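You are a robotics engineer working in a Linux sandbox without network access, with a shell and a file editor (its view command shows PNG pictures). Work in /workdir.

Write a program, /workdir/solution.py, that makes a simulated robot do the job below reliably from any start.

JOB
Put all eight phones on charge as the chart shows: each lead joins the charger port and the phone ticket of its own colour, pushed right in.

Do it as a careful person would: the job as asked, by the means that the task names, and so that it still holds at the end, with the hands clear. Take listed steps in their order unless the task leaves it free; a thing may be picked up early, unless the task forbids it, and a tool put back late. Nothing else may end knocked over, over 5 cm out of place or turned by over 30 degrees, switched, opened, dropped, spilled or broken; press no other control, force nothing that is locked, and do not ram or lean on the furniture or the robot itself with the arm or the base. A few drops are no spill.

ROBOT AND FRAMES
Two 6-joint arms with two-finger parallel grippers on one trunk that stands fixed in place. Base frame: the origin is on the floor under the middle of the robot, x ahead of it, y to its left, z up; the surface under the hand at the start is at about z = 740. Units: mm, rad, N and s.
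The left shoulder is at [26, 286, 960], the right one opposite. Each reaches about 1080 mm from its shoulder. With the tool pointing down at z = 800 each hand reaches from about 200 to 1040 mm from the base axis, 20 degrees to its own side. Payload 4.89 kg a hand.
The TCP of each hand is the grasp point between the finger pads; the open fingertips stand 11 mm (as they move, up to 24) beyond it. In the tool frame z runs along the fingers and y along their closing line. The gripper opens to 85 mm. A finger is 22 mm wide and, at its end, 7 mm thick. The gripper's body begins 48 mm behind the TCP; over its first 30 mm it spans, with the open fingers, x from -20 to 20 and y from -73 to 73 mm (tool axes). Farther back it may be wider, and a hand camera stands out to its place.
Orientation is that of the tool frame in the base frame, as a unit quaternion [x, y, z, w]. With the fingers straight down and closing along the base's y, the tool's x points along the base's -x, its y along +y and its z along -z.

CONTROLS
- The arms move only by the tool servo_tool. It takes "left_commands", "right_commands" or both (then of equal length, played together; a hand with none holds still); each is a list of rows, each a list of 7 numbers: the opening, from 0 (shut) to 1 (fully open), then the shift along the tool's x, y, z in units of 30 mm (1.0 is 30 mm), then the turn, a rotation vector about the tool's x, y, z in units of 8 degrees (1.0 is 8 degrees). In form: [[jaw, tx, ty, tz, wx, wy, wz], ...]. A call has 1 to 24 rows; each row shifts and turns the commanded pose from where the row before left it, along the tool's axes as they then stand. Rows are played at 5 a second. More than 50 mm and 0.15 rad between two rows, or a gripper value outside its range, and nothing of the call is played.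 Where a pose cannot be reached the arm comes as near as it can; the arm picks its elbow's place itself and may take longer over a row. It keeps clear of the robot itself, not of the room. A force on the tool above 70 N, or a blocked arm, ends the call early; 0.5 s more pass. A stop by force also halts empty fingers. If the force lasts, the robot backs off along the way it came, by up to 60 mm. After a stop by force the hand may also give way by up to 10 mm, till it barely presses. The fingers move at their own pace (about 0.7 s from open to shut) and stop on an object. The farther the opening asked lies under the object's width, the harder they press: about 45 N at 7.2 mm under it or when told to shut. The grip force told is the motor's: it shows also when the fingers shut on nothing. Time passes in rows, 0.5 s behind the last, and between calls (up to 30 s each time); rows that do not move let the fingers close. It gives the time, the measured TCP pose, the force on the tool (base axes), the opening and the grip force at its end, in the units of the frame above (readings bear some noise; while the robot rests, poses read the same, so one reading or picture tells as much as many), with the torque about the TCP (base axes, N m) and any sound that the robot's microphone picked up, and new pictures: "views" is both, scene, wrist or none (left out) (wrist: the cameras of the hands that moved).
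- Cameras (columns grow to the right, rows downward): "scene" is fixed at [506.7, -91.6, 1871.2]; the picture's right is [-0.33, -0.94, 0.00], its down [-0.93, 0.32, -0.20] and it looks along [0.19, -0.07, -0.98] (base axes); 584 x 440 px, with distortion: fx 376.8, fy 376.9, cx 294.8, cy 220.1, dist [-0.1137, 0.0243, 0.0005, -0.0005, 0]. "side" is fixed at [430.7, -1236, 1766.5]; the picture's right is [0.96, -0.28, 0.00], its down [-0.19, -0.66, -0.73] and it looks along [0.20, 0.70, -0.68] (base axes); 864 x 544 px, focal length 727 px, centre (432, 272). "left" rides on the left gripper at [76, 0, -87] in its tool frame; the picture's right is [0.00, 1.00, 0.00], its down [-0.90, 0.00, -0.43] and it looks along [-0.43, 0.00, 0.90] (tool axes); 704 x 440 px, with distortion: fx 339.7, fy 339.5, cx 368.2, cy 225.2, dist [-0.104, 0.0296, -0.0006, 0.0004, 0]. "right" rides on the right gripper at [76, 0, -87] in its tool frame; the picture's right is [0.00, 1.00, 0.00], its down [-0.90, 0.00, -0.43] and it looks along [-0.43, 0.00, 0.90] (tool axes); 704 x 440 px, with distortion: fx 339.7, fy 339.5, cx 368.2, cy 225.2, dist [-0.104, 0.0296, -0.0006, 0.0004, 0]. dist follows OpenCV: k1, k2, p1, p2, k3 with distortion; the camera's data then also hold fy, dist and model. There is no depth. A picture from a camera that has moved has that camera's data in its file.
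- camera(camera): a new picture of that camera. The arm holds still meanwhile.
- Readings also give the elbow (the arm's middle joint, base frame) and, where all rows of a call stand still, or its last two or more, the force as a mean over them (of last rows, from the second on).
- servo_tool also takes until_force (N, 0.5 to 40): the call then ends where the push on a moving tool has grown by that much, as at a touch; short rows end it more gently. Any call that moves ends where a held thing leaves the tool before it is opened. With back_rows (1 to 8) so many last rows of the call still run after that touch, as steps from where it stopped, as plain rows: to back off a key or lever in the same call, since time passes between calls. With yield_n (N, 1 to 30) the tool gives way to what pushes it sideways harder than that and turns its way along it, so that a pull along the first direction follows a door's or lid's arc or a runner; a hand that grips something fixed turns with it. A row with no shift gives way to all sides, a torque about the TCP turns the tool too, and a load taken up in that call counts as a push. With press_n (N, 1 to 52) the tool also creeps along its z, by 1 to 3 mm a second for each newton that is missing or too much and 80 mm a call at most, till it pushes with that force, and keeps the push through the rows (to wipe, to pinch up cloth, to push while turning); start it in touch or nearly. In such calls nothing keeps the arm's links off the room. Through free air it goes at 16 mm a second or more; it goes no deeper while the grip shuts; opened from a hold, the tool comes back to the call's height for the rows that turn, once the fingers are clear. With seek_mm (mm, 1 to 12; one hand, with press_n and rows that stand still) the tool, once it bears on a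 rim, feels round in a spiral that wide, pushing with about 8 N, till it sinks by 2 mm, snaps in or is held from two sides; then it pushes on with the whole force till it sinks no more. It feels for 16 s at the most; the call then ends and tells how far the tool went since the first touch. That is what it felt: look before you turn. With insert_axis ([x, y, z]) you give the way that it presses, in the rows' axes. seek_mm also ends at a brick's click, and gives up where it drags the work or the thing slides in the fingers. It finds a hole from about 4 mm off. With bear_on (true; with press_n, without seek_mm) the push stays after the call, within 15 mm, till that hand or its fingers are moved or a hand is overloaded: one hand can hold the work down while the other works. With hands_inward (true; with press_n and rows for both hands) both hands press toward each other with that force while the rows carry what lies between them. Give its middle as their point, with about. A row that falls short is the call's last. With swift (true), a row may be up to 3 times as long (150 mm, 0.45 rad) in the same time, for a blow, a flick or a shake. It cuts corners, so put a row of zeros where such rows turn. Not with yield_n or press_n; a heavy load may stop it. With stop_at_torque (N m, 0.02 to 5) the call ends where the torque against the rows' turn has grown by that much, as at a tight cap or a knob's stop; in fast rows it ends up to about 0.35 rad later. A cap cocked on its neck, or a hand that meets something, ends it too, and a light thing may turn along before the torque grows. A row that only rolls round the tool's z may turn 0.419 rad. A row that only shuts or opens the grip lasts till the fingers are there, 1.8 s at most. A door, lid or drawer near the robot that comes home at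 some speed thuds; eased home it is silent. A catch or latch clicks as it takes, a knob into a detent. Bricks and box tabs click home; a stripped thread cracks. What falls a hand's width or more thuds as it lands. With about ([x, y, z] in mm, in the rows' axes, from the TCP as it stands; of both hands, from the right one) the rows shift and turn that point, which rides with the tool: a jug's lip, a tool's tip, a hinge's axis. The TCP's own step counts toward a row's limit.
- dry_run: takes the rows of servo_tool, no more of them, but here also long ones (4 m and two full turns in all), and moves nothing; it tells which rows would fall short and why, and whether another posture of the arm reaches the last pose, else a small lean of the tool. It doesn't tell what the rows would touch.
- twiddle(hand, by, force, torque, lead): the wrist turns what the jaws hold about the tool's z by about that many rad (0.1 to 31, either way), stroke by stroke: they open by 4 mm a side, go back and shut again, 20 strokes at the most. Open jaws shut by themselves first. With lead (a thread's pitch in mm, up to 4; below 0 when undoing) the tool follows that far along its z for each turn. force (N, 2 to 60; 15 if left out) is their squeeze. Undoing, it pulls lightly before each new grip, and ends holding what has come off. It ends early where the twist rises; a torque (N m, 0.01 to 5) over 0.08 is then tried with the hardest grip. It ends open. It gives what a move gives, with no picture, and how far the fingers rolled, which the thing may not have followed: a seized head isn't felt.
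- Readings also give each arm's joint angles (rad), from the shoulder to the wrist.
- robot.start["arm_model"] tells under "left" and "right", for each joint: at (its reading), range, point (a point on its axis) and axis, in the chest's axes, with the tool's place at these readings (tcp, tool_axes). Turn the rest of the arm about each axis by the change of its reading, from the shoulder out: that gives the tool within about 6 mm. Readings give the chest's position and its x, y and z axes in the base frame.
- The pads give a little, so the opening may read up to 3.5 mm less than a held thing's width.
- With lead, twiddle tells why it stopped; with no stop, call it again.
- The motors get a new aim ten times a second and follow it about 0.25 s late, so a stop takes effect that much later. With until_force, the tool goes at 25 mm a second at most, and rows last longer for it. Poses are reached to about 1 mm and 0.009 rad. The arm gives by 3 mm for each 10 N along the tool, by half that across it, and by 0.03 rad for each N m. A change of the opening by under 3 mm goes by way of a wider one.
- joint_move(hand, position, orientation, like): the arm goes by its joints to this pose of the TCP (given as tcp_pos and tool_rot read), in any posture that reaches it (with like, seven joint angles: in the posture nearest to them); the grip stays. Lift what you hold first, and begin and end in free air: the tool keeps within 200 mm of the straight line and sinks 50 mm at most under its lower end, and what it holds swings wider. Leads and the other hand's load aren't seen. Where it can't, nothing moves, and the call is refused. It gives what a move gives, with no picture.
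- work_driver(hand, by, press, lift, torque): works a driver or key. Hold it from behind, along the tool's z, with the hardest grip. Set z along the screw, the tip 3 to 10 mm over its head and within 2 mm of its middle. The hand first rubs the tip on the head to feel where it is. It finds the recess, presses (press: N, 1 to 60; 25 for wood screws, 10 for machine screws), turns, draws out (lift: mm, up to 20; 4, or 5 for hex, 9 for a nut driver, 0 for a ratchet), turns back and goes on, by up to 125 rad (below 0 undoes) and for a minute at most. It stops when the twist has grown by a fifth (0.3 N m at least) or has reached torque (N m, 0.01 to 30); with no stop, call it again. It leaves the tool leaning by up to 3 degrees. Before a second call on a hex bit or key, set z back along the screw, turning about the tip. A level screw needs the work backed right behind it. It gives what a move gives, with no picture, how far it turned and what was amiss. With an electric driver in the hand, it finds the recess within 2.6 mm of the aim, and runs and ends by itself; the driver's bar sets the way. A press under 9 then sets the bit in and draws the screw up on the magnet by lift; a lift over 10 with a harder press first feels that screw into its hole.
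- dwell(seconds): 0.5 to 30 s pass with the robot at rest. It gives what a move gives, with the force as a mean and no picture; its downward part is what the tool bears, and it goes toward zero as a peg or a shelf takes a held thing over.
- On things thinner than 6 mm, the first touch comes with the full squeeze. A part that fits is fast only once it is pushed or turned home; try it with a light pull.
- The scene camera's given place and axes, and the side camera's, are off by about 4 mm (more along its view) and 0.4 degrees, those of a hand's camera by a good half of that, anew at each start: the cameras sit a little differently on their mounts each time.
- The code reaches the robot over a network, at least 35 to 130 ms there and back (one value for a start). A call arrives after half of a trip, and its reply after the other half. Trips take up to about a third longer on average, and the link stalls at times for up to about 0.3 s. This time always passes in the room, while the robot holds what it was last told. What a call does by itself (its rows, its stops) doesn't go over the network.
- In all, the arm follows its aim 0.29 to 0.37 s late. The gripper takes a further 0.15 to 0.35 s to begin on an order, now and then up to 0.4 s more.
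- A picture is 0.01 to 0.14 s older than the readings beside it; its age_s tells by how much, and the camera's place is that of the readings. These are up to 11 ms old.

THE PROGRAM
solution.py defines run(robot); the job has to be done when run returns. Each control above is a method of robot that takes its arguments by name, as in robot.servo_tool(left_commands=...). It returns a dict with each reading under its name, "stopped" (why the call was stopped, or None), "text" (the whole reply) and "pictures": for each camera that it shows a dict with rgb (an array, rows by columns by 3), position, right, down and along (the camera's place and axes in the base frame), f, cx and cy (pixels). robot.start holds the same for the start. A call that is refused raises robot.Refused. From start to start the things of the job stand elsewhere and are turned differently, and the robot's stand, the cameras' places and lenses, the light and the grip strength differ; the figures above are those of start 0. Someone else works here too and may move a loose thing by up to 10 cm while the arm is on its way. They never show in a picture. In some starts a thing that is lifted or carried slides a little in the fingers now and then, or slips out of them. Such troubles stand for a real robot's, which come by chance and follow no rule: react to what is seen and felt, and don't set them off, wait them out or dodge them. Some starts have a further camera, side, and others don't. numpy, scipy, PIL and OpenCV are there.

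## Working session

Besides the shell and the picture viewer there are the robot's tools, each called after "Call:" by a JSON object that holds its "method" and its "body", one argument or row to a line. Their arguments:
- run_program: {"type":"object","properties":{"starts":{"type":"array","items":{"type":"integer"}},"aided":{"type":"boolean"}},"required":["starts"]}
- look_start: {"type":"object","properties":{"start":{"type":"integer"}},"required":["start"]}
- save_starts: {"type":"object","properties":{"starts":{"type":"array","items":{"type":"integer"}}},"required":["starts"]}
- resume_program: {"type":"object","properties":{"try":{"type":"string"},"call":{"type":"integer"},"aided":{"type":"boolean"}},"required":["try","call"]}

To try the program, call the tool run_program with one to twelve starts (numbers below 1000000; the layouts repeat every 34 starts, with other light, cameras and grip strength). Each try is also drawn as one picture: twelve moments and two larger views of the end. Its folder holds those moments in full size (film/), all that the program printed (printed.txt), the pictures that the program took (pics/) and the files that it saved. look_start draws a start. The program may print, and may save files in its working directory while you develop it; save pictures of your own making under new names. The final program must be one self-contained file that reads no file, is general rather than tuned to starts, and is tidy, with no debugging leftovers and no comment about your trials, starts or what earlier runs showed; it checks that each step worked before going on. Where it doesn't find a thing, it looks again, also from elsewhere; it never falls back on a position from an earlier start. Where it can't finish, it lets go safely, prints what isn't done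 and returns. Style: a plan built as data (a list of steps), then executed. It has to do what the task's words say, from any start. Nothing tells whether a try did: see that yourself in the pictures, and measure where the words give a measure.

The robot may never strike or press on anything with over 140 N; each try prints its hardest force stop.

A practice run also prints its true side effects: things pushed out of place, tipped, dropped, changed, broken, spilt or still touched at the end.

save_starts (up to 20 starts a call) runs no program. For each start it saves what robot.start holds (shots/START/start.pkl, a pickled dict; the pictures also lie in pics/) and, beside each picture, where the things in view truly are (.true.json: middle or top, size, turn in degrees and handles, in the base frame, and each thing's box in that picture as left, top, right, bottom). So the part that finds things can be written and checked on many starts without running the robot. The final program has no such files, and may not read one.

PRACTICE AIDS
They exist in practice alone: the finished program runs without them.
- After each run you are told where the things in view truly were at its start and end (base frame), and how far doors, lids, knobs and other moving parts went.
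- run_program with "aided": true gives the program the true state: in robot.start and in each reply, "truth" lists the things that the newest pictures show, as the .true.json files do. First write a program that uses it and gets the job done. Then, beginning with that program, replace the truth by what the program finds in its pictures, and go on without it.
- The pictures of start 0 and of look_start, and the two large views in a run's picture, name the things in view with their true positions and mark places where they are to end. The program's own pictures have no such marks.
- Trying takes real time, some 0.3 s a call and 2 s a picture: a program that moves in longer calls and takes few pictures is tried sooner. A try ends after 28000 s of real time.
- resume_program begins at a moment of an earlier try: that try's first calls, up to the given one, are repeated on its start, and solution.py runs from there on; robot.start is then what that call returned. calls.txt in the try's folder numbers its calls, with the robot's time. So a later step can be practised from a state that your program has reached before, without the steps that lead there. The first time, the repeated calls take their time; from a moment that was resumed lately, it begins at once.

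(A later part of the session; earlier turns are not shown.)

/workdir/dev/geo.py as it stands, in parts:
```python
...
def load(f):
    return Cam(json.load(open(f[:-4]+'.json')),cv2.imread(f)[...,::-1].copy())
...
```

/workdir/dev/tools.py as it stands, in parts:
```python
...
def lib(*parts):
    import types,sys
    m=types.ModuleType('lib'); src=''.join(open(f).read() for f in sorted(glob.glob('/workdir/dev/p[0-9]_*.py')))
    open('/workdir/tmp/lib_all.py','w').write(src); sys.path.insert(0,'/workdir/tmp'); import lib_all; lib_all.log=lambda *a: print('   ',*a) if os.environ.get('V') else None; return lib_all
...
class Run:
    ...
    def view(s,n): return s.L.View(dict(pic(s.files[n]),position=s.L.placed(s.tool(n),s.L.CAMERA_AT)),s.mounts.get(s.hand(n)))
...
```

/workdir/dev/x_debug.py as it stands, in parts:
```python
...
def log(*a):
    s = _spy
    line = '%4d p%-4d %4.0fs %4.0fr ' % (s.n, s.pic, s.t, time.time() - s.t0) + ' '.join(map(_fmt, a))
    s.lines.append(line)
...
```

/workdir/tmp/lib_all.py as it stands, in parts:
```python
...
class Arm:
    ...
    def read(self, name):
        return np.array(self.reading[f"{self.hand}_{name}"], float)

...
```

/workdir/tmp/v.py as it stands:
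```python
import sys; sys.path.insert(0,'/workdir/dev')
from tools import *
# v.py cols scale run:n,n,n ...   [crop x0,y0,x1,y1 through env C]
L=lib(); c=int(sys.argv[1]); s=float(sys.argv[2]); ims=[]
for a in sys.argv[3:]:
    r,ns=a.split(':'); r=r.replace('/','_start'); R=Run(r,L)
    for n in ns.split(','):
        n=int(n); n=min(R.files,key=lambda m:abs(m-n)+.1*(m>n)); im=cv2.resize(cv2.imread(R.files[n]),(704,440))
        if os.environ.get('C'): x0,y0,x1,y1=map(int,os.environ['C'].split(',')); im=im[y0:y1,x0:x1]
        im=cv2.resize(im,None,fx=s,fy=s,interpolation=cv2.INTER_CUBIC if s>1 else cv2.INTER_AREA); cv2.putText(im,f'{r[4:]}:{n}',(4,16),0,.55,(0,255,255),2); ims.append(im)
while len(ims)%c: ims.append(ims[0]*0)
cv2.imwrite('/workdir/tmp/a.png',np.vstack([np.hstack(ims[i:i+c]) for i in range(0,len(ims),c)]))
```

View /workdir/tmp/a.png

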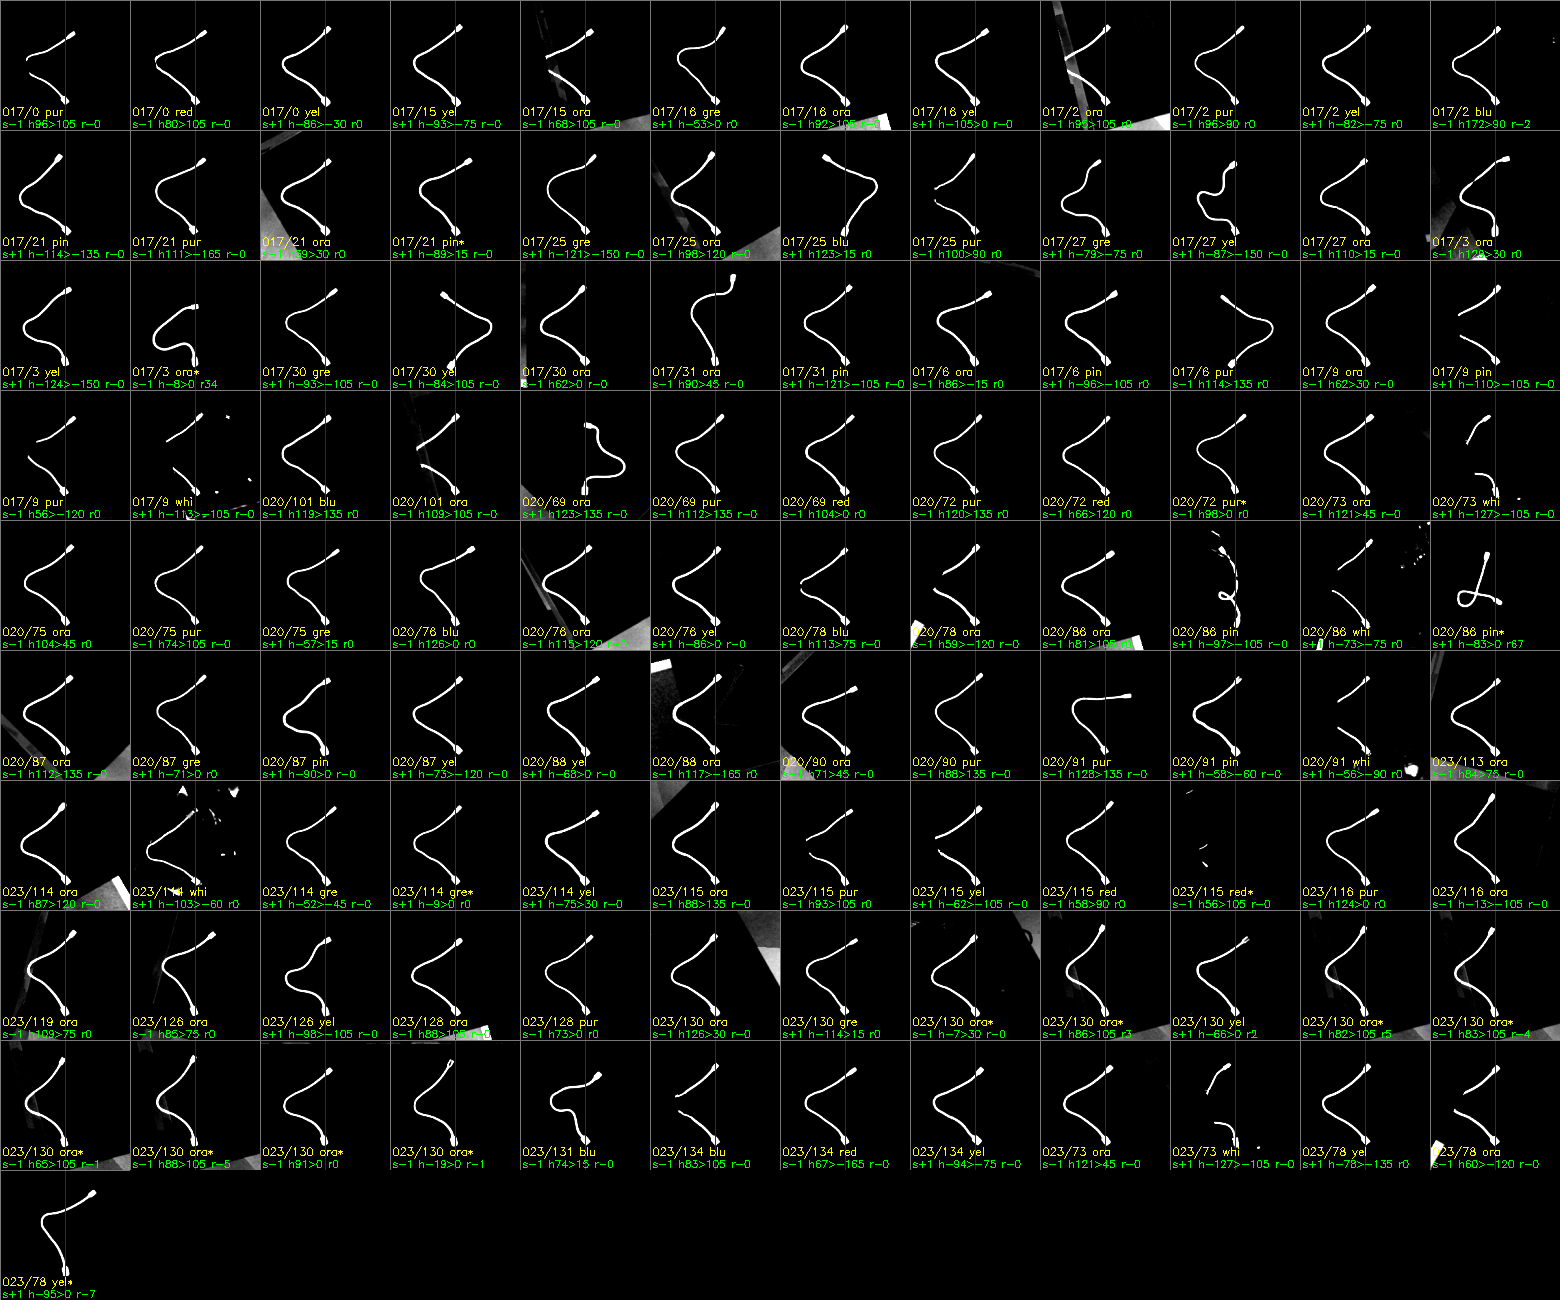

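```bash
cd /workdir && python tmp/tr.py 023/131 023/116 023/128 023/78 023/113 023/114 | grep -v "rival\|width\|^p[0-9]* taken" | cut -c1-135
```

```text
##### runs/023_start131
ok: p0:loca p0:meas p18:surv p31:set_-blu-cha p36:surv
p59 == set_aside pink charger
p64 sight right [-199 -134 4 -63 0 0] 0.91 -> None 0.00
p70 sight right [-200 -134 4 -64 -1 0] 0.85 -> None 0.00
p75 sight left [-133 -69 4 -36 0 90] 0.63 -> [-135 -68 12 -36 10 106] 0.54
p97 TROUBLE the plug wasn't found
ok: p97:surv p110:red-cha p136:red-pho
p158 == set_aside pink charger
p167 sight right [-200 -134 4 -65 0 0] 0.94 -> [-201 -134 4 -66 0 0] 0.30
p173 sight right [-200 -134 4 -63 -1 0] 0.82 -> None 0.00
p178 sight left [-134 -72 8 -42 1 86] 0.65 -> [-134 -69 11 -35 7 103] 0.53
p200 TROUBLE the plug wasn't found
ok: p200:surv p213:ora-cha
p235 == plug_in orange phone
p246 sight left [-227 175 3 -144 0 1] 0.89 -> [-228 174 3 -144 0 0] 0.90
p246 grip left [-212 187 24 -144 0 0] 19.50 38.70
p246 TROUBLE something is in the fingers' way
ok: p246:surv
p262 == land_again orange
p262 HEARD pop
p270 landing [-156 298] 45.65 side -1.00 aside 0.00
p273 hold [0 0 -1] [0 -1 0] 0.75
      push -0.64S
ok: p279:ora-pho p303:yel-cha p325:yel-pho
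p347 == plug_in pink charger
p355 sight right [-200 -134 4 -63 -1 -1] 0.84 -> None 0.00
p361 sight right [-200 -134 4 -64 -1 0] 0.88 -> [-201 -130 13 -65 13 111] 0.27
p366 sight left [-135 -71 2 -37 0 85] 0.77 -> [-137 -68 10 -36 5 104] 0.55
p374 sight left [-135 -71 5 -36 0 83] 0.79 -> [-137 -68 8 -37 0 102] 0.49
p394 TROUBLE the plug wasn't found
ok: p394:insp p407:surv p420:free-pin p427:surv p450:gre-cha p470:gre-pho
p491 == plug_in white charger
p499 sight right [-229 -354 4 -70 0 0] 0.83 -> None 0.00
p505 sight right [-228 -354 4 -70 0 0] 0.93 -> None 0.00
p509 sight right [-192 -340 4 -64 0 0] 0.52 -> None 0.00
p530 TROUBLE the plug wasn't found
ok: p530:surv p543:blu-cha p562:blu-pho
p582 == plug_in white charger
p590 sight right [-228 -353 4 -69 0 1] 0.82 -> None 0.00
p596 sight right [-228 -353 4 -70 0 0] 0.90 -> None 0.00
p600 sight right [-191 -340 4 -62 0 0] 0.53 -> None 0.00
p621 TROUBLE the plug wasn't found
ok: p621:surv p634:pur-cha p653:pur-pho
p675 == plug_in white charger
p683 sight right [-229 -353 4 -70 0 1] 0.82 -> None 0.00
p689 sight right [-229 -353 4 -70 0 0] 0.93 -> None 0.00
p693 sight right [-191 -340 4 -62 0 0] 0.52 -> None 0.00
p716 sight left [-178 649 4 -88 0 0] 0.55 -> None 0.00
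p718 TROUBLE the plug wasn't found
ok: p718:surv p731:pin-cha p749:pin-pho
p769 == plug_in white charger
p777 sight right [-228 -354 4 -70 0 2] 0.82 -> None 0.00
p783 sight right [-228 -354 4 -70 0 0] 0.93 -> None 0.00
p787 sight right [-293 -544 4 91 0 -2] 0.58 -> [-327 -553 4 89 0 0] 0.19
p793 sight right [-189 -343 4 -62 0 0] 0.53 -> None 0.00
p812 TROUBLE the plug wasn't found
ok: p812:surv p825:free-whi p831:surv p854:whi-cha p877:whi-pho p898:insp p918:park
##### runs/023_start116
ok: p0:loca p0:meas p18:surv p31:set_-pur-cha p36:surv p59:red-cha p80:red-pho
p103 == plug_in orange charger
p111 sight right [-195 140 4 102 0 0] 0.91 -> [-195 141 4 102 0 0] 0.94
p111 grip right [-190 124 24 102 0 0] 23.50 202.51
p111 TROUBLE other leads crowd the plug
ok: p111:surv p124:free-ora p130:surv p154:yel-cha p173:yel-pho p195:pin-cha p216:pin-pho p237:gre-cha p258:gre-pho p280:whi-cha
p303 == plug_in white phone
p313 sight right [-212 -40 3 99 0 0] 0.77 -> [-212 -40 3 100 0 0] 0.94
p313 grip right [-209 -57 24 100 0 0] 22.00 0.00
p319 hold [-2 0 0] [0 2 0] 0.53
      push 2.04 -3.86
p329 TROUBLE the plug didn't click
ok: p329:surv
p357 == press_home white phone
p357 TROUBLE the plug has left its socket
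ok: p357:surv p376:whi-pho p393:pur-cha p422:pur-pho
p443 == plug_in orange charger
p452 sight left [-61 467 4 -12 -1 -1] 0.94 -> [-62 466 4 -13 0 0] 0.93
p452 grip left [-86 472 26 -13 18 0] 26.00 0.00
p458 landing [-220 9] 18.00 side -1.00 aside 0.00
p461 hold [0 0 1] [0 9 0] 0.79
p461 place [-175 330 -105] 20.03
p461 TROUBLE the plug slid in the fingers
ok: p461:surv p481:blu-cha p500:blu-pho p520:ora-cha p545:ora-pho p568:insp p587:park
##### runs/023_start128
ok: p0:loca p0:meas p18:surv p31:set_-ora-cha p35:surv p58:red-cha p78:red-pho p100:yel-cha p123:yel-pho
p145 == plug_in pink charger
p153 sight right [-230 -170 4 -117 -1 -1] 0.83 -> [-213 -165 4 -149 0 0] 0.80
p153 grip right [-198 -155 24 -149 0 0] 23.50 148.48
p153 TROUBLE other leads crowd the plug
ok: p153:surv p166:free-pin p173:surv p197:gre-cha p215:gre-pho p237:blu-cha
p261 == plug_in blue phone
p272 sight left [-165 88 4 98 0 90] 0.85 -> [-165 90 7 98 5 90] 0.88
p272 grip left [-165 94 26 98 5 0] 14.00 154.26
p272 TROUBLE other leads crowd the plug
ok: p272:surv
p285 == land_again blue
p285 HEARD pop
p293 landing [-228 -105] 18.14 side 1.00 aside 0.00
p296 hold [0 0 -2] [0 1 0] 0.84
      push -1.52S
ok: p300:blu-pho
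p322 == plug_in orange charger
p331 sight left [14 590 4 64 0 1] 0.95 -> [14 588 4 65 -12 4] 0.82
p331 grip left [7 572 25 65 0 2] 26.00 0.00
p337 landing [-171 -59] 8.97 side -1.00 aside 0.00
p340 hold [0 0 0] [0 9 0] 0.76
p340 place [25 370 0] 7.41
p340 TROUBLE the plug slid in the fingers
ok: p340:insp p360:surv p373:pin-cha p391:pin-pho p412:whi-cha
p434 == plug_in white phone
p444 sight right [-229 -72 3 110 0 0] 0.84 -> [-229 -72 6 110 4 26] 0.75
p444 grip right [-217 -88 28 110 4 13] 22.00 0.00
p449 unrolled [10] [0] [-222 -90 31 110 4 0]
p449 pressed [10] [0] [0 0 1] [-222 -90 31 110 4 0]
p449 TROUBLE the fingers shut on nothing
ok: p449:surv p466:whi-pho
p483 == plug_in purple charger
p491 sight right [-204 132 4 73 0 0] 0.96 -> [-204 132 4 73 0 0] 0.91
p491 grip right [-209 115 24 73 0 0] 26.00 4.88
p497 landing [-220 -170] 0.00 side -1.00 aside 17.00
p500 hold [-1 0 -2] [0 4 0] 0.42
      push 4.45 3.27
p504 place [25 -430 0] 8.62
p504 TROUBLE the plug didn't go in
ok: p504:surv p528:ora-cha p546:ora-pho p568:pur-cha p590:pur-pho p610:insp p630:park
##### runs/023_start78
ok: p0:loca p0:meas p18:surv p31:set_-yel-cha p35:surv p58:set_-ora-cha p62:surv p86:pin-cha p104:pin-pho p124:gre-cha p147:gre-pho p16
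p381 == plug_in yellow charger
p389 sight left [-226 386 4 -95 0 -1] 0.92 -> [-226 387 4 -94 -9 -7] 0.83
p389 grip left [-224 404 25 -94 0 -3] 26.00 0.00
p395 landing [-220 170] 0.00 side 1.00 aside 0.00
p398 hold [0 0 0] [0 3 0] 0.83
p406 place [25 430 0] 8.61
p406 TROUBLE the plug didn't go in
ok: p406:surv p446:yel-cha p464:yel-pho p485:insp p502:pres-ora-cha p507:insp p527:park
##### runs/023_start113
ok: p0:loca p0:meas p18:surv p31:set_-ora-cha p35:surv p58:yel-cha p76:yel-pho p96:gre-cha p119:gre-pho
p141 == plug_in pink charger
p149 sight right [-248 -188 4 -89 -1 0] 0.93 -> [-246 -188 4 -87 0 0] 0.57
p149 grip right [-247 -168 24 -87 0 0] 21.00 127.58
p149 TROUBLE other leads crowd the plug
ok: p149:surv p162:whi-cha p181:whi-pho p207:pur-cha
p228 == plug_in purple phone
p238 sight right [-177 -196 4 -84 0 0] 0.95 -> [-177 -197 4 -84 0 0] 0.95
p238 grip right [-177 -179 24 -84 0 0] 16.50 28.64
p238 TROUBLE something is in the fingers' way
ok: p238:surv
p254 == land_again purple
p254 HEARD pop
p262 landing [-210 54] 23.07 side -1.00 aside 0.00
p265 hold [1 0 -1] [0 -3 0] 0.83
      push -0.19S
ok: p270:pur-pho p293:blu-cha
p314 == plug_in blue phone
p324 sight right [-152 -172 3 -78 0 0] 0.97 -> [-152 -172 3 -79 0 0] 0.98
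p324 grip right [-155 -155 24 -79 0 0] 17.00 710.74
p324 TROUBLE other leads crowd the plug
ok: p324:insp p336:surv
p349 == land_again blue
p349 HEARD pop
p357 landing [-228 60] 18.46 side -1.00 aside 0.00
p360 hold [2 0 -1] [0 0 0] 0.92
      push 0.21S
ok: p365:blu-pho p397:red-cha p421:red-pho p442:ora-cha p469:ora-pho p494:pin-cha p518:pin-pho p542:insp p560:park
##### runs/023_start114
ok: p0:loca p0:meas p18:surv p31:set_-ora-cha p35:surv p58:red-cha p78:red-pho p98:set_-whi-cha p107:surv p130:set_-gre-cha p135:surv p
p186 == plug_in yellow charger
p191 sight right [-90 -126 4 -74 0 0] 0.94 -> [-92 -127 4 -75 0 0] 0.90
p191 grip right [-96 -110 24 -75 0 0] 26.00 0.00
p197 place [45 -410 30] 42.75
p197 TROUBLE the white lead lies where its loop will be
ok: p197:surv p216:whi-cha p236:whi-pho p256:pin-cha p277:pin-pho p319:pur-cha p341:pur-pho p362:gre-cha p383:gre-pho p403:blu-cha p427
```

```bash
cd /workdir && python tmp/v.py 3 0.75 023/131:62,64,165,497,499,505 023/128:151,153 023/113:149; A=1 X=1 R=485,530 python tmp/tr.py 023/78 | grep -v "ready" | grep "orange\|==\|part\|push\|down\|width" | cut -c1-120
```

```text
p485 == inspect_plugs
p502 inspect orange usb 2.43 0.84 1.00 4.31
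p502 inspect orange flat -0.62 1.00 1.00 0.45
p502 == press_home orange charger
p502 part [0 0 0 0 0 0] [0 0 0]
p507 down [0 0 0 0 0 0] [0 0 0] False
p507 width 16.00 
      push -2.67
p507 == inspect_plugs
p525 inspect orange usb 0.38 0.83 1.00 -0.93
p525 inspect orange flat -0.62 0.96 1.00 0.71
p527 == park
```

View /workdir/tmp/a.png

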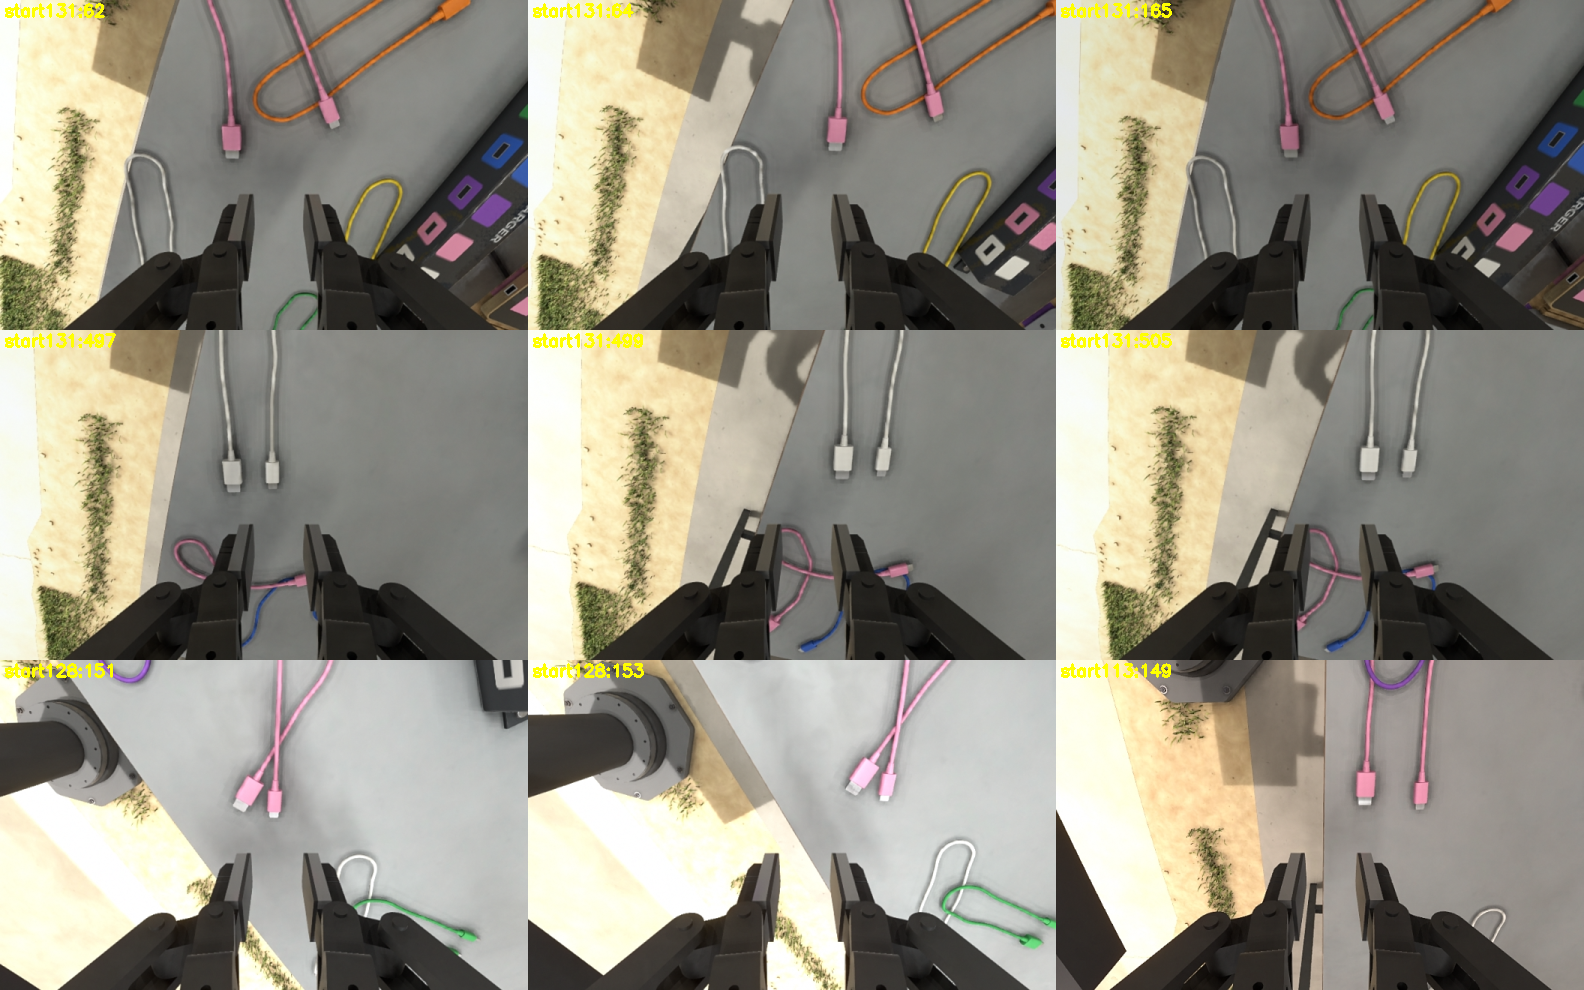

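```bash
cd /workdir && python - <<'E'
import sys; sys.path.insert(0,'/workdir/dev')
from tools import *
L=lib(); R=Run('023_start131',L)
for n in (62,64,497,499,505): v=R.view(n); print(n,v.grey,v.rgb[60:120,560:640].mean((0,1)).round())
E
A=1 X=1 R=303,330 python tmp/tr.py 023/116 | sed -n 2,45p | cut -c1-110 | grep -v "^p[0-9]* survey"; A=1 X=1 R=730,766 python tmp/tr.py 023/115 | cut -c1-110 | grep "hold\|enter\|push\|meet"; python tmp/v.py 3 0.75 023/116:319,325,329,345,347,364 023/115:762,766,775
```

```text
62 [253. 251. 215.] [137. 137. 133.]
64 [248. 243. 202.] [127. 119. 109.]
497 [247. 244. 206.] [131. 131. 127.]
499 [252. 243. 199.] [130. 131. 126.]
505 [248. 239. 197.] [128. 129. 124.]
p303 == plug_in white phone
p313 sight right [-212 -40 3 99 0 0] 0.77 -> [-212 -40 3 100 0 0] 0.94
p313 grip right [-209 -57 24 100 0 0] 22.00 0.00
p313 down [0 2 0 0 0 0] [0 0 0] True
p313 width 12.00 
p313 taken 12.00 [0 0 0] [-208 -55 24 100 0 0]
p319 hold [-2 0 0] [0 2 0] 0.53
p319 ready (0, 0) [0 0 0 0]
p319 ready (0, 0) [0 0 0 0]
p323 enter [2 0 0 0] [-1 0 -1] True
p323 ready (0, 0) [0 0 0 0]
p323 ready (0, 0) [0 0 0 0]
p323 ready (0, 0) [0 0 0 0]
p323 ready (0, 0) [0 0 0 0]
p329 enter [2 -1 0 0] [-2 0 0] True
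p329 ready (0, 1.7) [0 0 0 0]
p329 ready (0, 1.7) [0 0 0 0]
p329 ready (0, 1.7) [0 0 0 0]
p329 ready (0, 1.7) [0 0 0 0]
p329 enter [2 0 -1 0] [-1 0 0] True
p329 ready (0, -1.7) [0 0 0 0]
p329 ready (0, -1.7) [0 0 0 0]
p329 ready (0, -1.7) [0 0 0 0]
p329 ready (0, -1.7) [0 0 1 0]
p329 enter [3 0 -1 0] [-4 0 -1] False
      push 2.04 -3.86
p329 FAILED the plug didn't click
p329 TROUBLE the plug didn't click
p755 meet [2 0 0 0 0 0] True
p762 hold [-1 0 0] [0 -2 0] 0.47
p766 enter [3 0 0 0] [-1 0 1] True
      push 3.24 1.71
```

View /workdir/tmp/a.png

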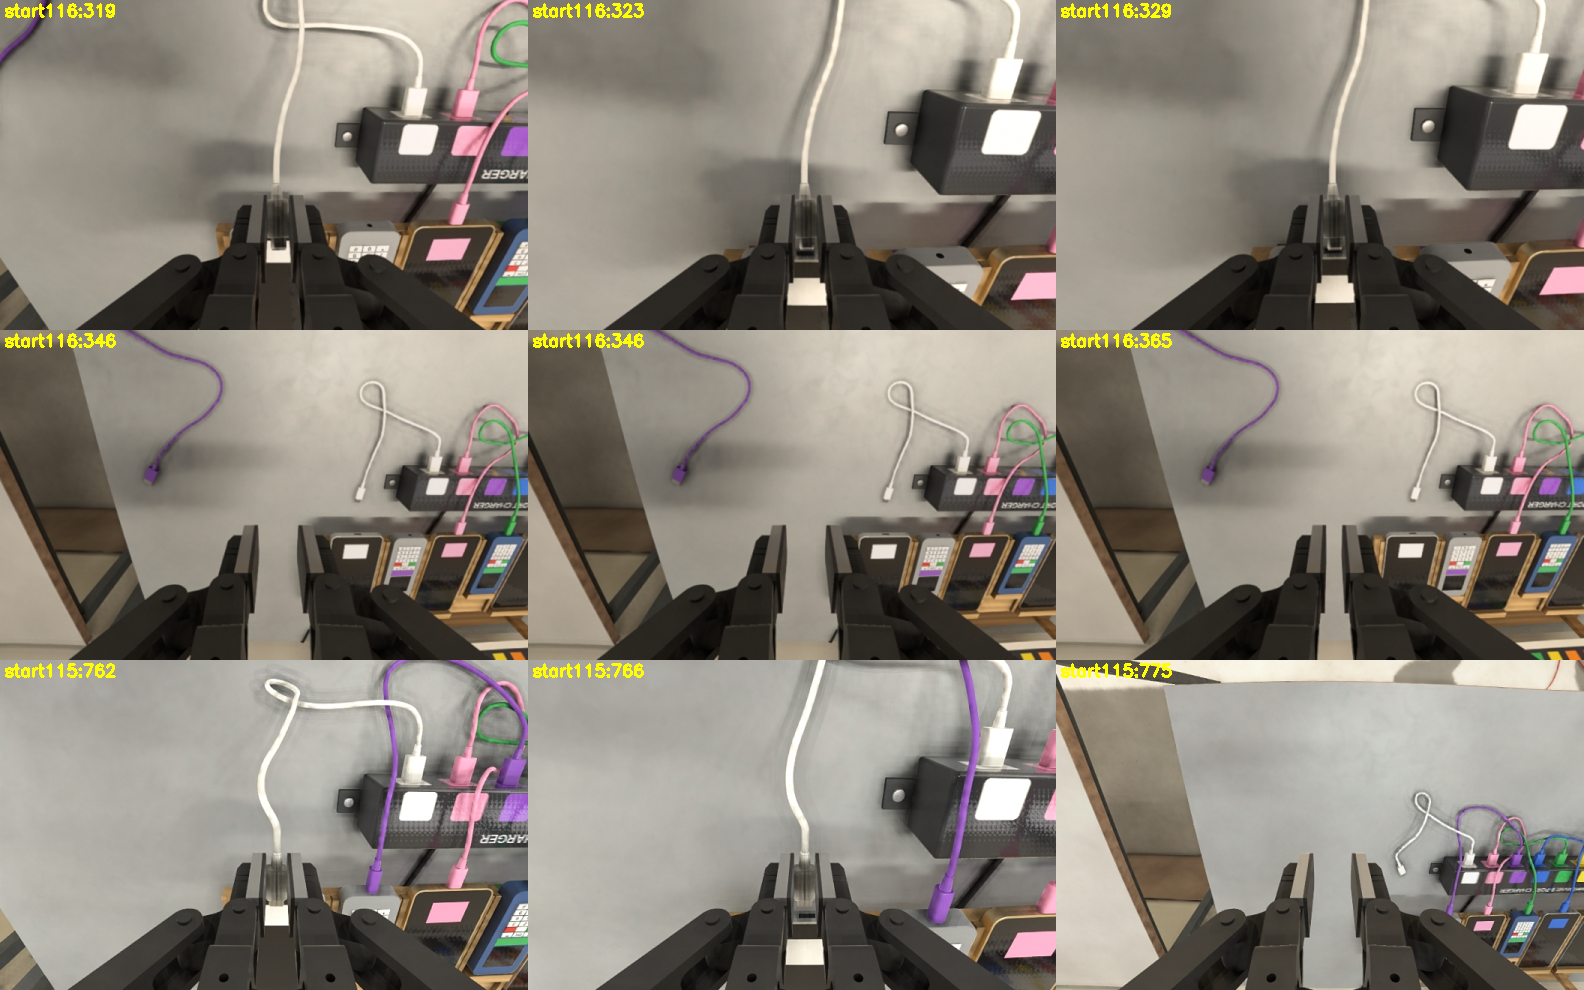

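```bash
cd /workdir && cat > tmp/e35.py <<'E'
import glob,re,numpy as np,collections,pickle
KIND=dict(red='round',orange='flat',yellow='flat',green='round',blue='flat',purple='round',pink='flat',white='flat')
rows=[]
for d in sorted(glob.glob('runs/017_*')+glob.glob('runs/020_*')+glob.glob('runs/023_*')):
    Ls=open(d+'/log.txt').read().split('\n'); log=pickle.load(open(d+'/log.pkl','rb')); cur=None
    for l in Ls:
        w=l.split()
        if len(w)<5 or not w[0].isdigit(): continue
        V=lambda:[np.array(x.split(),float) for x in re.findall(r'\[([-\d\. ]+)\]',l)]
        if w[4]=='==': step=w[5:]; cur=None
        if w[4]=='hold': cur=dict(d=d[5:],c=step[1],kind='usb' if step[-1]!='phone' else KIND[step[1]],seen=V()[1],lean=V()[2][1],ag=float(w[-1]),ent=[],push=[]); rows.append(cur)
        if cur and w[4]=='enter': cur['ent'].append((V()[0][0],V()[1][0],w[-1]=='True',bool(log[int(w[0])-1].get('heard'))))
        if cur and w[4]=='push': cur['push'].append((float(w[5]),'snap' in l))
pickle.dump(rows,open('tmp/e35.pkl','wb'))
for k in('usb','flat','round'):
    R=[r for r in rows if r['kind']==k and r['ent']]
    ok=lambda r: r['ent'][-1][3] or any(p[1] for p in r['push'])
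    print(k,len(R),'first try',sum(len(r['ent'])==1 and ok(r) for r in R),'snap in enter',sum(r['ent'][-1][3] for r in R),'2nd push',sum(len(r['push'])>1 and ok(r) for r in R))
    G=[r for r in R if ok(r) and not r['ent'][-1][3]]
    for st in(False,True):
        a=np.array([r['ent'][-1][0] for r in G if r['ent'][-1][2]==st]); 
        if len(a): print('  entered stopped',st,len(a),np.percentile(a,[0,5,50,95,100]).round(1))
    a=np.array([(r['seen'][0],r['push'][-1][0]) for r in G if r['ag']>.45]); print('  seen x',np.percentile(a[:,0],[0,5,50,95,100]),'corr with gap',np.corrcoef(a.T)[0,1].round(2),'gap',np.percentile(a[:,1],[0,5,50,95,100]).round(1))
    for r in R:
        if len(r['ent'])>1 or not ok(r) or len(r['push'])>1: print('    ',r['d'].replace('_start','/'),r['c'][:3],r['seen'][[0,2]],int(r['lean']),r['ag'],' '.join('%.1f%s'%(e[0],'S' if e[3] else '!' if e[2] else '(%.0f)'%-e[1]) for e in r['ent']),'|',' '.join('%.1f%s'%(p[0],'S'*p[1]) for p in r['push']))
E
python tmp/e35.py
```

```text
usb 299 first try 253 snap in enter 0 2nd push 0
  entered stopped False 286 [2.7 2.9 3.4 4.1 4.3]
  entered stopped True 9 [2.8 2.8 3.5 3.8 3.8]
  seen x [-1.3 -0.4  1.2  2.4  3.4] corr with gap 0.45 gap [-2.6 -1.3 -0.4  0.3  1.3]
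     017/0 gre [ 0.9 -1.6] 0 0.6 2.6(6) 3.7(9) | -0.3S
     017/0 pur [ 2.3 -3.1] -3 0.93 0.6! 0.3! 2.9(7) | -0.1S
     017/16 blu [ 1.3 -1.4] -1 0.82 2.5(6) 3.6(8) | -0.3S
     017/2 whi [0.6 0.1] 0 0.48 2.2(6) 3.1(6) | -0.1S
     017/2 blu [ 1.9 -2.3] -6 0.86 -0.1! 0.4! 2.9(6) | -0.3S
     017/21 whi [0.1 0.6] 1 0.6 2.6(7) 3.0(7) | -0.4S
     017/25 pin [0.9 0. ] -1 0.67 2.5(7) 3.1(9) | 0.5S
     017/27 gre [ 1.2 -1.4] -8 0.55 2.6(5) 3.4(6) | -0.1S
     017/3 whi [ 1.4 -0.9] 2 0.41 1.1! 1.2! 1.2! 1.4! 1.1! 1.3! 4.1(7) | -1.1S
     017/3 ora [1.  0.7] -1 0.39 0.5! 0.5! 0.4! 0.6! 0.6! 0.6! 0.7! 0.6! | 
     017/31 red [ 1.9 -1.6] 0 0.79 2.3(5) 3.5(7) | -0.2S
     020/101 gre [ 2.5 -2.1] 2 0.83 2.5(7) 3.1(7) | 0.2S
     020/101 ora [ 1.6 -1.4] -6 0.88 0.4! 3.2(6) | -0.0S
     020/69 gre [ 1.4 -0.8] 1 0.85 2.6(7) 3.2(6) | -0.2S
     020/72 pur [-0.8 -3.5] 2 0.69 3.4(8) | -1.0 -3.0
     020/75 red [ 2.3 -1.6] 0 0.77 2.4(5) 3.1(7) | 0.4S
     020/75 pur [-0.6  0.2] -3 0.57 0.5! 2.7(6) | -0.1S
     020/75 gre [ 1.5 -1.8] 1 0.75 -0.3! 3.5(9) | -0.4S
     020/76 red [0.1 0.2] 0 0.68 2.5(6) 3.4(10) | 0.3S
     020/76 blu [ 1.6 -2.1] 0 0.82 2.4(5) 3.4(6) | -0.2S
     020/86 red [ 1.3 -1. ] 3 0.84 2.7(7) 0.1! 3.3(6) | -0.2S
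     020/86 pur [ 1.4 -1.5] 0 0.79 -0.3! -0.4! 3.1(7) | 0.1S
     020/86 yel [ 0.6 -0.3] -1 0.68 2.2(5) 3.6! | 0.6S
     020/86 pin [-0.2 -0.3] -3 0.71 -0.5! 1.7! -0.2! -0.0! 0.1! 3.5(8) | -0.1S
     020/88 ora [ 1.6 -2.4] -3 0.84 0.6! 0.8! 2.9(6) | -0.3S
     020/90 whi [ 1.1 -0.6] 5 0.7 1.7(4) 3.1(6) | 0.2S
     020/90 red [ 2.3 -1.3] 1 0.84 2.3(7) 3.5(9) | -0.2S
     020/91 whi [ 1.5 -0.7] 2 0.52 2.6(7) 3.4(8) | -0.7S
     023/113 ora [ 0.9 -1.1] -3 0.69 0.5! 2.0! 3.4(7) | -0.5S
     023/115 blu [ 1.7 -1.4] 1 0.86 0.0! 3.7! | -0.2S
     023/115 pur [ 2.6 -2.9] 0 0.95 0.4! 3.1(8) | -0.8S
     023/115 ora [ 2.3 -1.9] 4 0.87 0.3! 4.3(8) | -0.1S
     023/116 red [1.9 0. ] 1 0.82 -0.6! 3.0(8) | 0.6S
     023/116 pur [ 1.3 -1.3] 0 0.75 0.5! 3.5(5) | -0.4S
     023/126 blu [ 1.5 -1.4] 0 0.81 2.7(6) 4.3(9) | -0.3S
     023/126 ora [ 2.4 -1.8] 0 0.91 2.7(6) 3.6(6) | 0.0S
     023/128 pur [-1.9 -2.2] 4 0.42 3.6(4) | 4.5 3.3
     023/130 red [ 0.2 -1.3] -1 0.74 1.6! 3.6(5) | -1.4S
     023/130 whi [ 0.3 -0.1] 2 0.59 2.5(4) 3.3(6) | -0.8S
     023/130 pin [ 1.3 -2.2] 1 0.54 0.7! 4.2(6) | -0.8S
     023/130 gre [-0.3  0.3] -4 0.77 2.6(4) 3.9(7) | -0.8S
     023/131 red [ 1.7 -1.3] 3 0.86 0.4! 3.0(6) | 0.1S
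     023/131 ora [ 1.3 -1.7] 1 0.86 2.4(5) 3.9(8) | -0.6S
     023/131 whi [-0.2  0.3] 2 0.47 0.7! 3.2(6) | -0.4S
     023/73 pur [ 1.5 -1.1] 0 0.76 2.5(7) 3.5(7) | -0.7S
     023/78 yel [ 0.6 -0.1] 3 0.83 2.0(7) 2.3! 2.5(7) -0.3! 2.3(7) -0.3! -0.3! -0.3! | 
flat 179 first try 159 snap in enter 2 2nd push 0
  entered stopped False 168 [2.7 2.8 3.4 4.2 4.8]
  entered stopped True 7 [3.  3.  4.  4.9 5. ]
  seen x [-1.7  -0.86  0.3   1.66  2.5 ] corr with gap 0.41 gap [-3.1 -2.  -1.1 -0.2  1.4]
     017/15 whi [0.8 0.3] -1 0.39 2.6(7) 2.4(7) 2.4(8) 2.7(9) | -0.7S
     017/21 pin [-1.1  0.8] -2 0.58 2.7(3) 4.3(7) | -1.6S
     017/3 yel [ 0.4 -0.4] 2 0.85 2.7(5) 3.2(8) | -0.6S
     017/31 whi [-1.  -0.9] 1 0.46 0.7! 3.2(8) | -1.2S
     017/31 ora [2.3 1.7] 0 0.69 0.9! 0.8! 0.9! 0.8! 0.8! 0.9! 0.8! 3.5(6) | -0.4S
     020/101 ora [ 0.7 -0.4] 0 0.75 2.4! 3.6(8) | -0.5S
     020/73 pin [1.  0.7] -3 0.57 2.4(9) 2.2! 3.2S | 
     020/76 whi [ 0.7 -0.6] 0 0.43 1.8(4) 3.9(6) | -0.7S
     020/78 pin [0.2 0.2] -3 0.82 -0.6! 3.1(5) | -0.8S
     020/78 blu [ 1.3 -0.2] 3 0.85 2.6(5) 3.1(6) | -0.4S
     020/86 pin [2.2 2.3] -2 0.61 -0.5! -0.4! -0.5! 4.3(7) | 1.4S
     020/87 pin [-1.2 -0.4] -1 0.54 1.9(6) 1.5! 5.0! | -0.8S
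     020/90 blu [ 1.3 -1. ] 1 0.81 2.6(7) 3.1(9) | 0.3S
     023/113 whi [0.5 0.3] -1 0.39 2.5(7) 2.7(7) | -0.8S
     023/113 pin [0.2 0.2] 0 0.63 2.1(6) 3.5(8) | -0.5S
     023/115 whi [-1.9 -0.8] -2 0.47 3.7! | 3.2 1.7
     023/115 whi [0.2 0.3] 0 0.5 2.6! 3.2(6) | -1.1S
     023/116 whi [-2.1  0.2] 2 0.53 2.5! 2.4! 2.3! 3.6(4) | 2.0 -3.9
     023/126 yel [0.3 0.3] 0 0.72 1.6(3) 3.7(7) | -1.2S
     023/73 ora [0.5 0.9] 0 0.7 2.4(8) 3.1(8) | -0.8S
round 107 first try 106 snap in enter 0 2nd push 0
  entered stopped False 107 [3.7 4.1 4.9 6.  6.5]
  seen x [-0.8   -0.2    0.55   1.375  2.   ] corr with gap 0.47 gap [-1.7 -1.4 -0.5  0.4  0.9]
     017/21 pur [-0.3 -0.9] 1 0.64 0.5(6) 0.6! 5.2(4) | -0.5S
```

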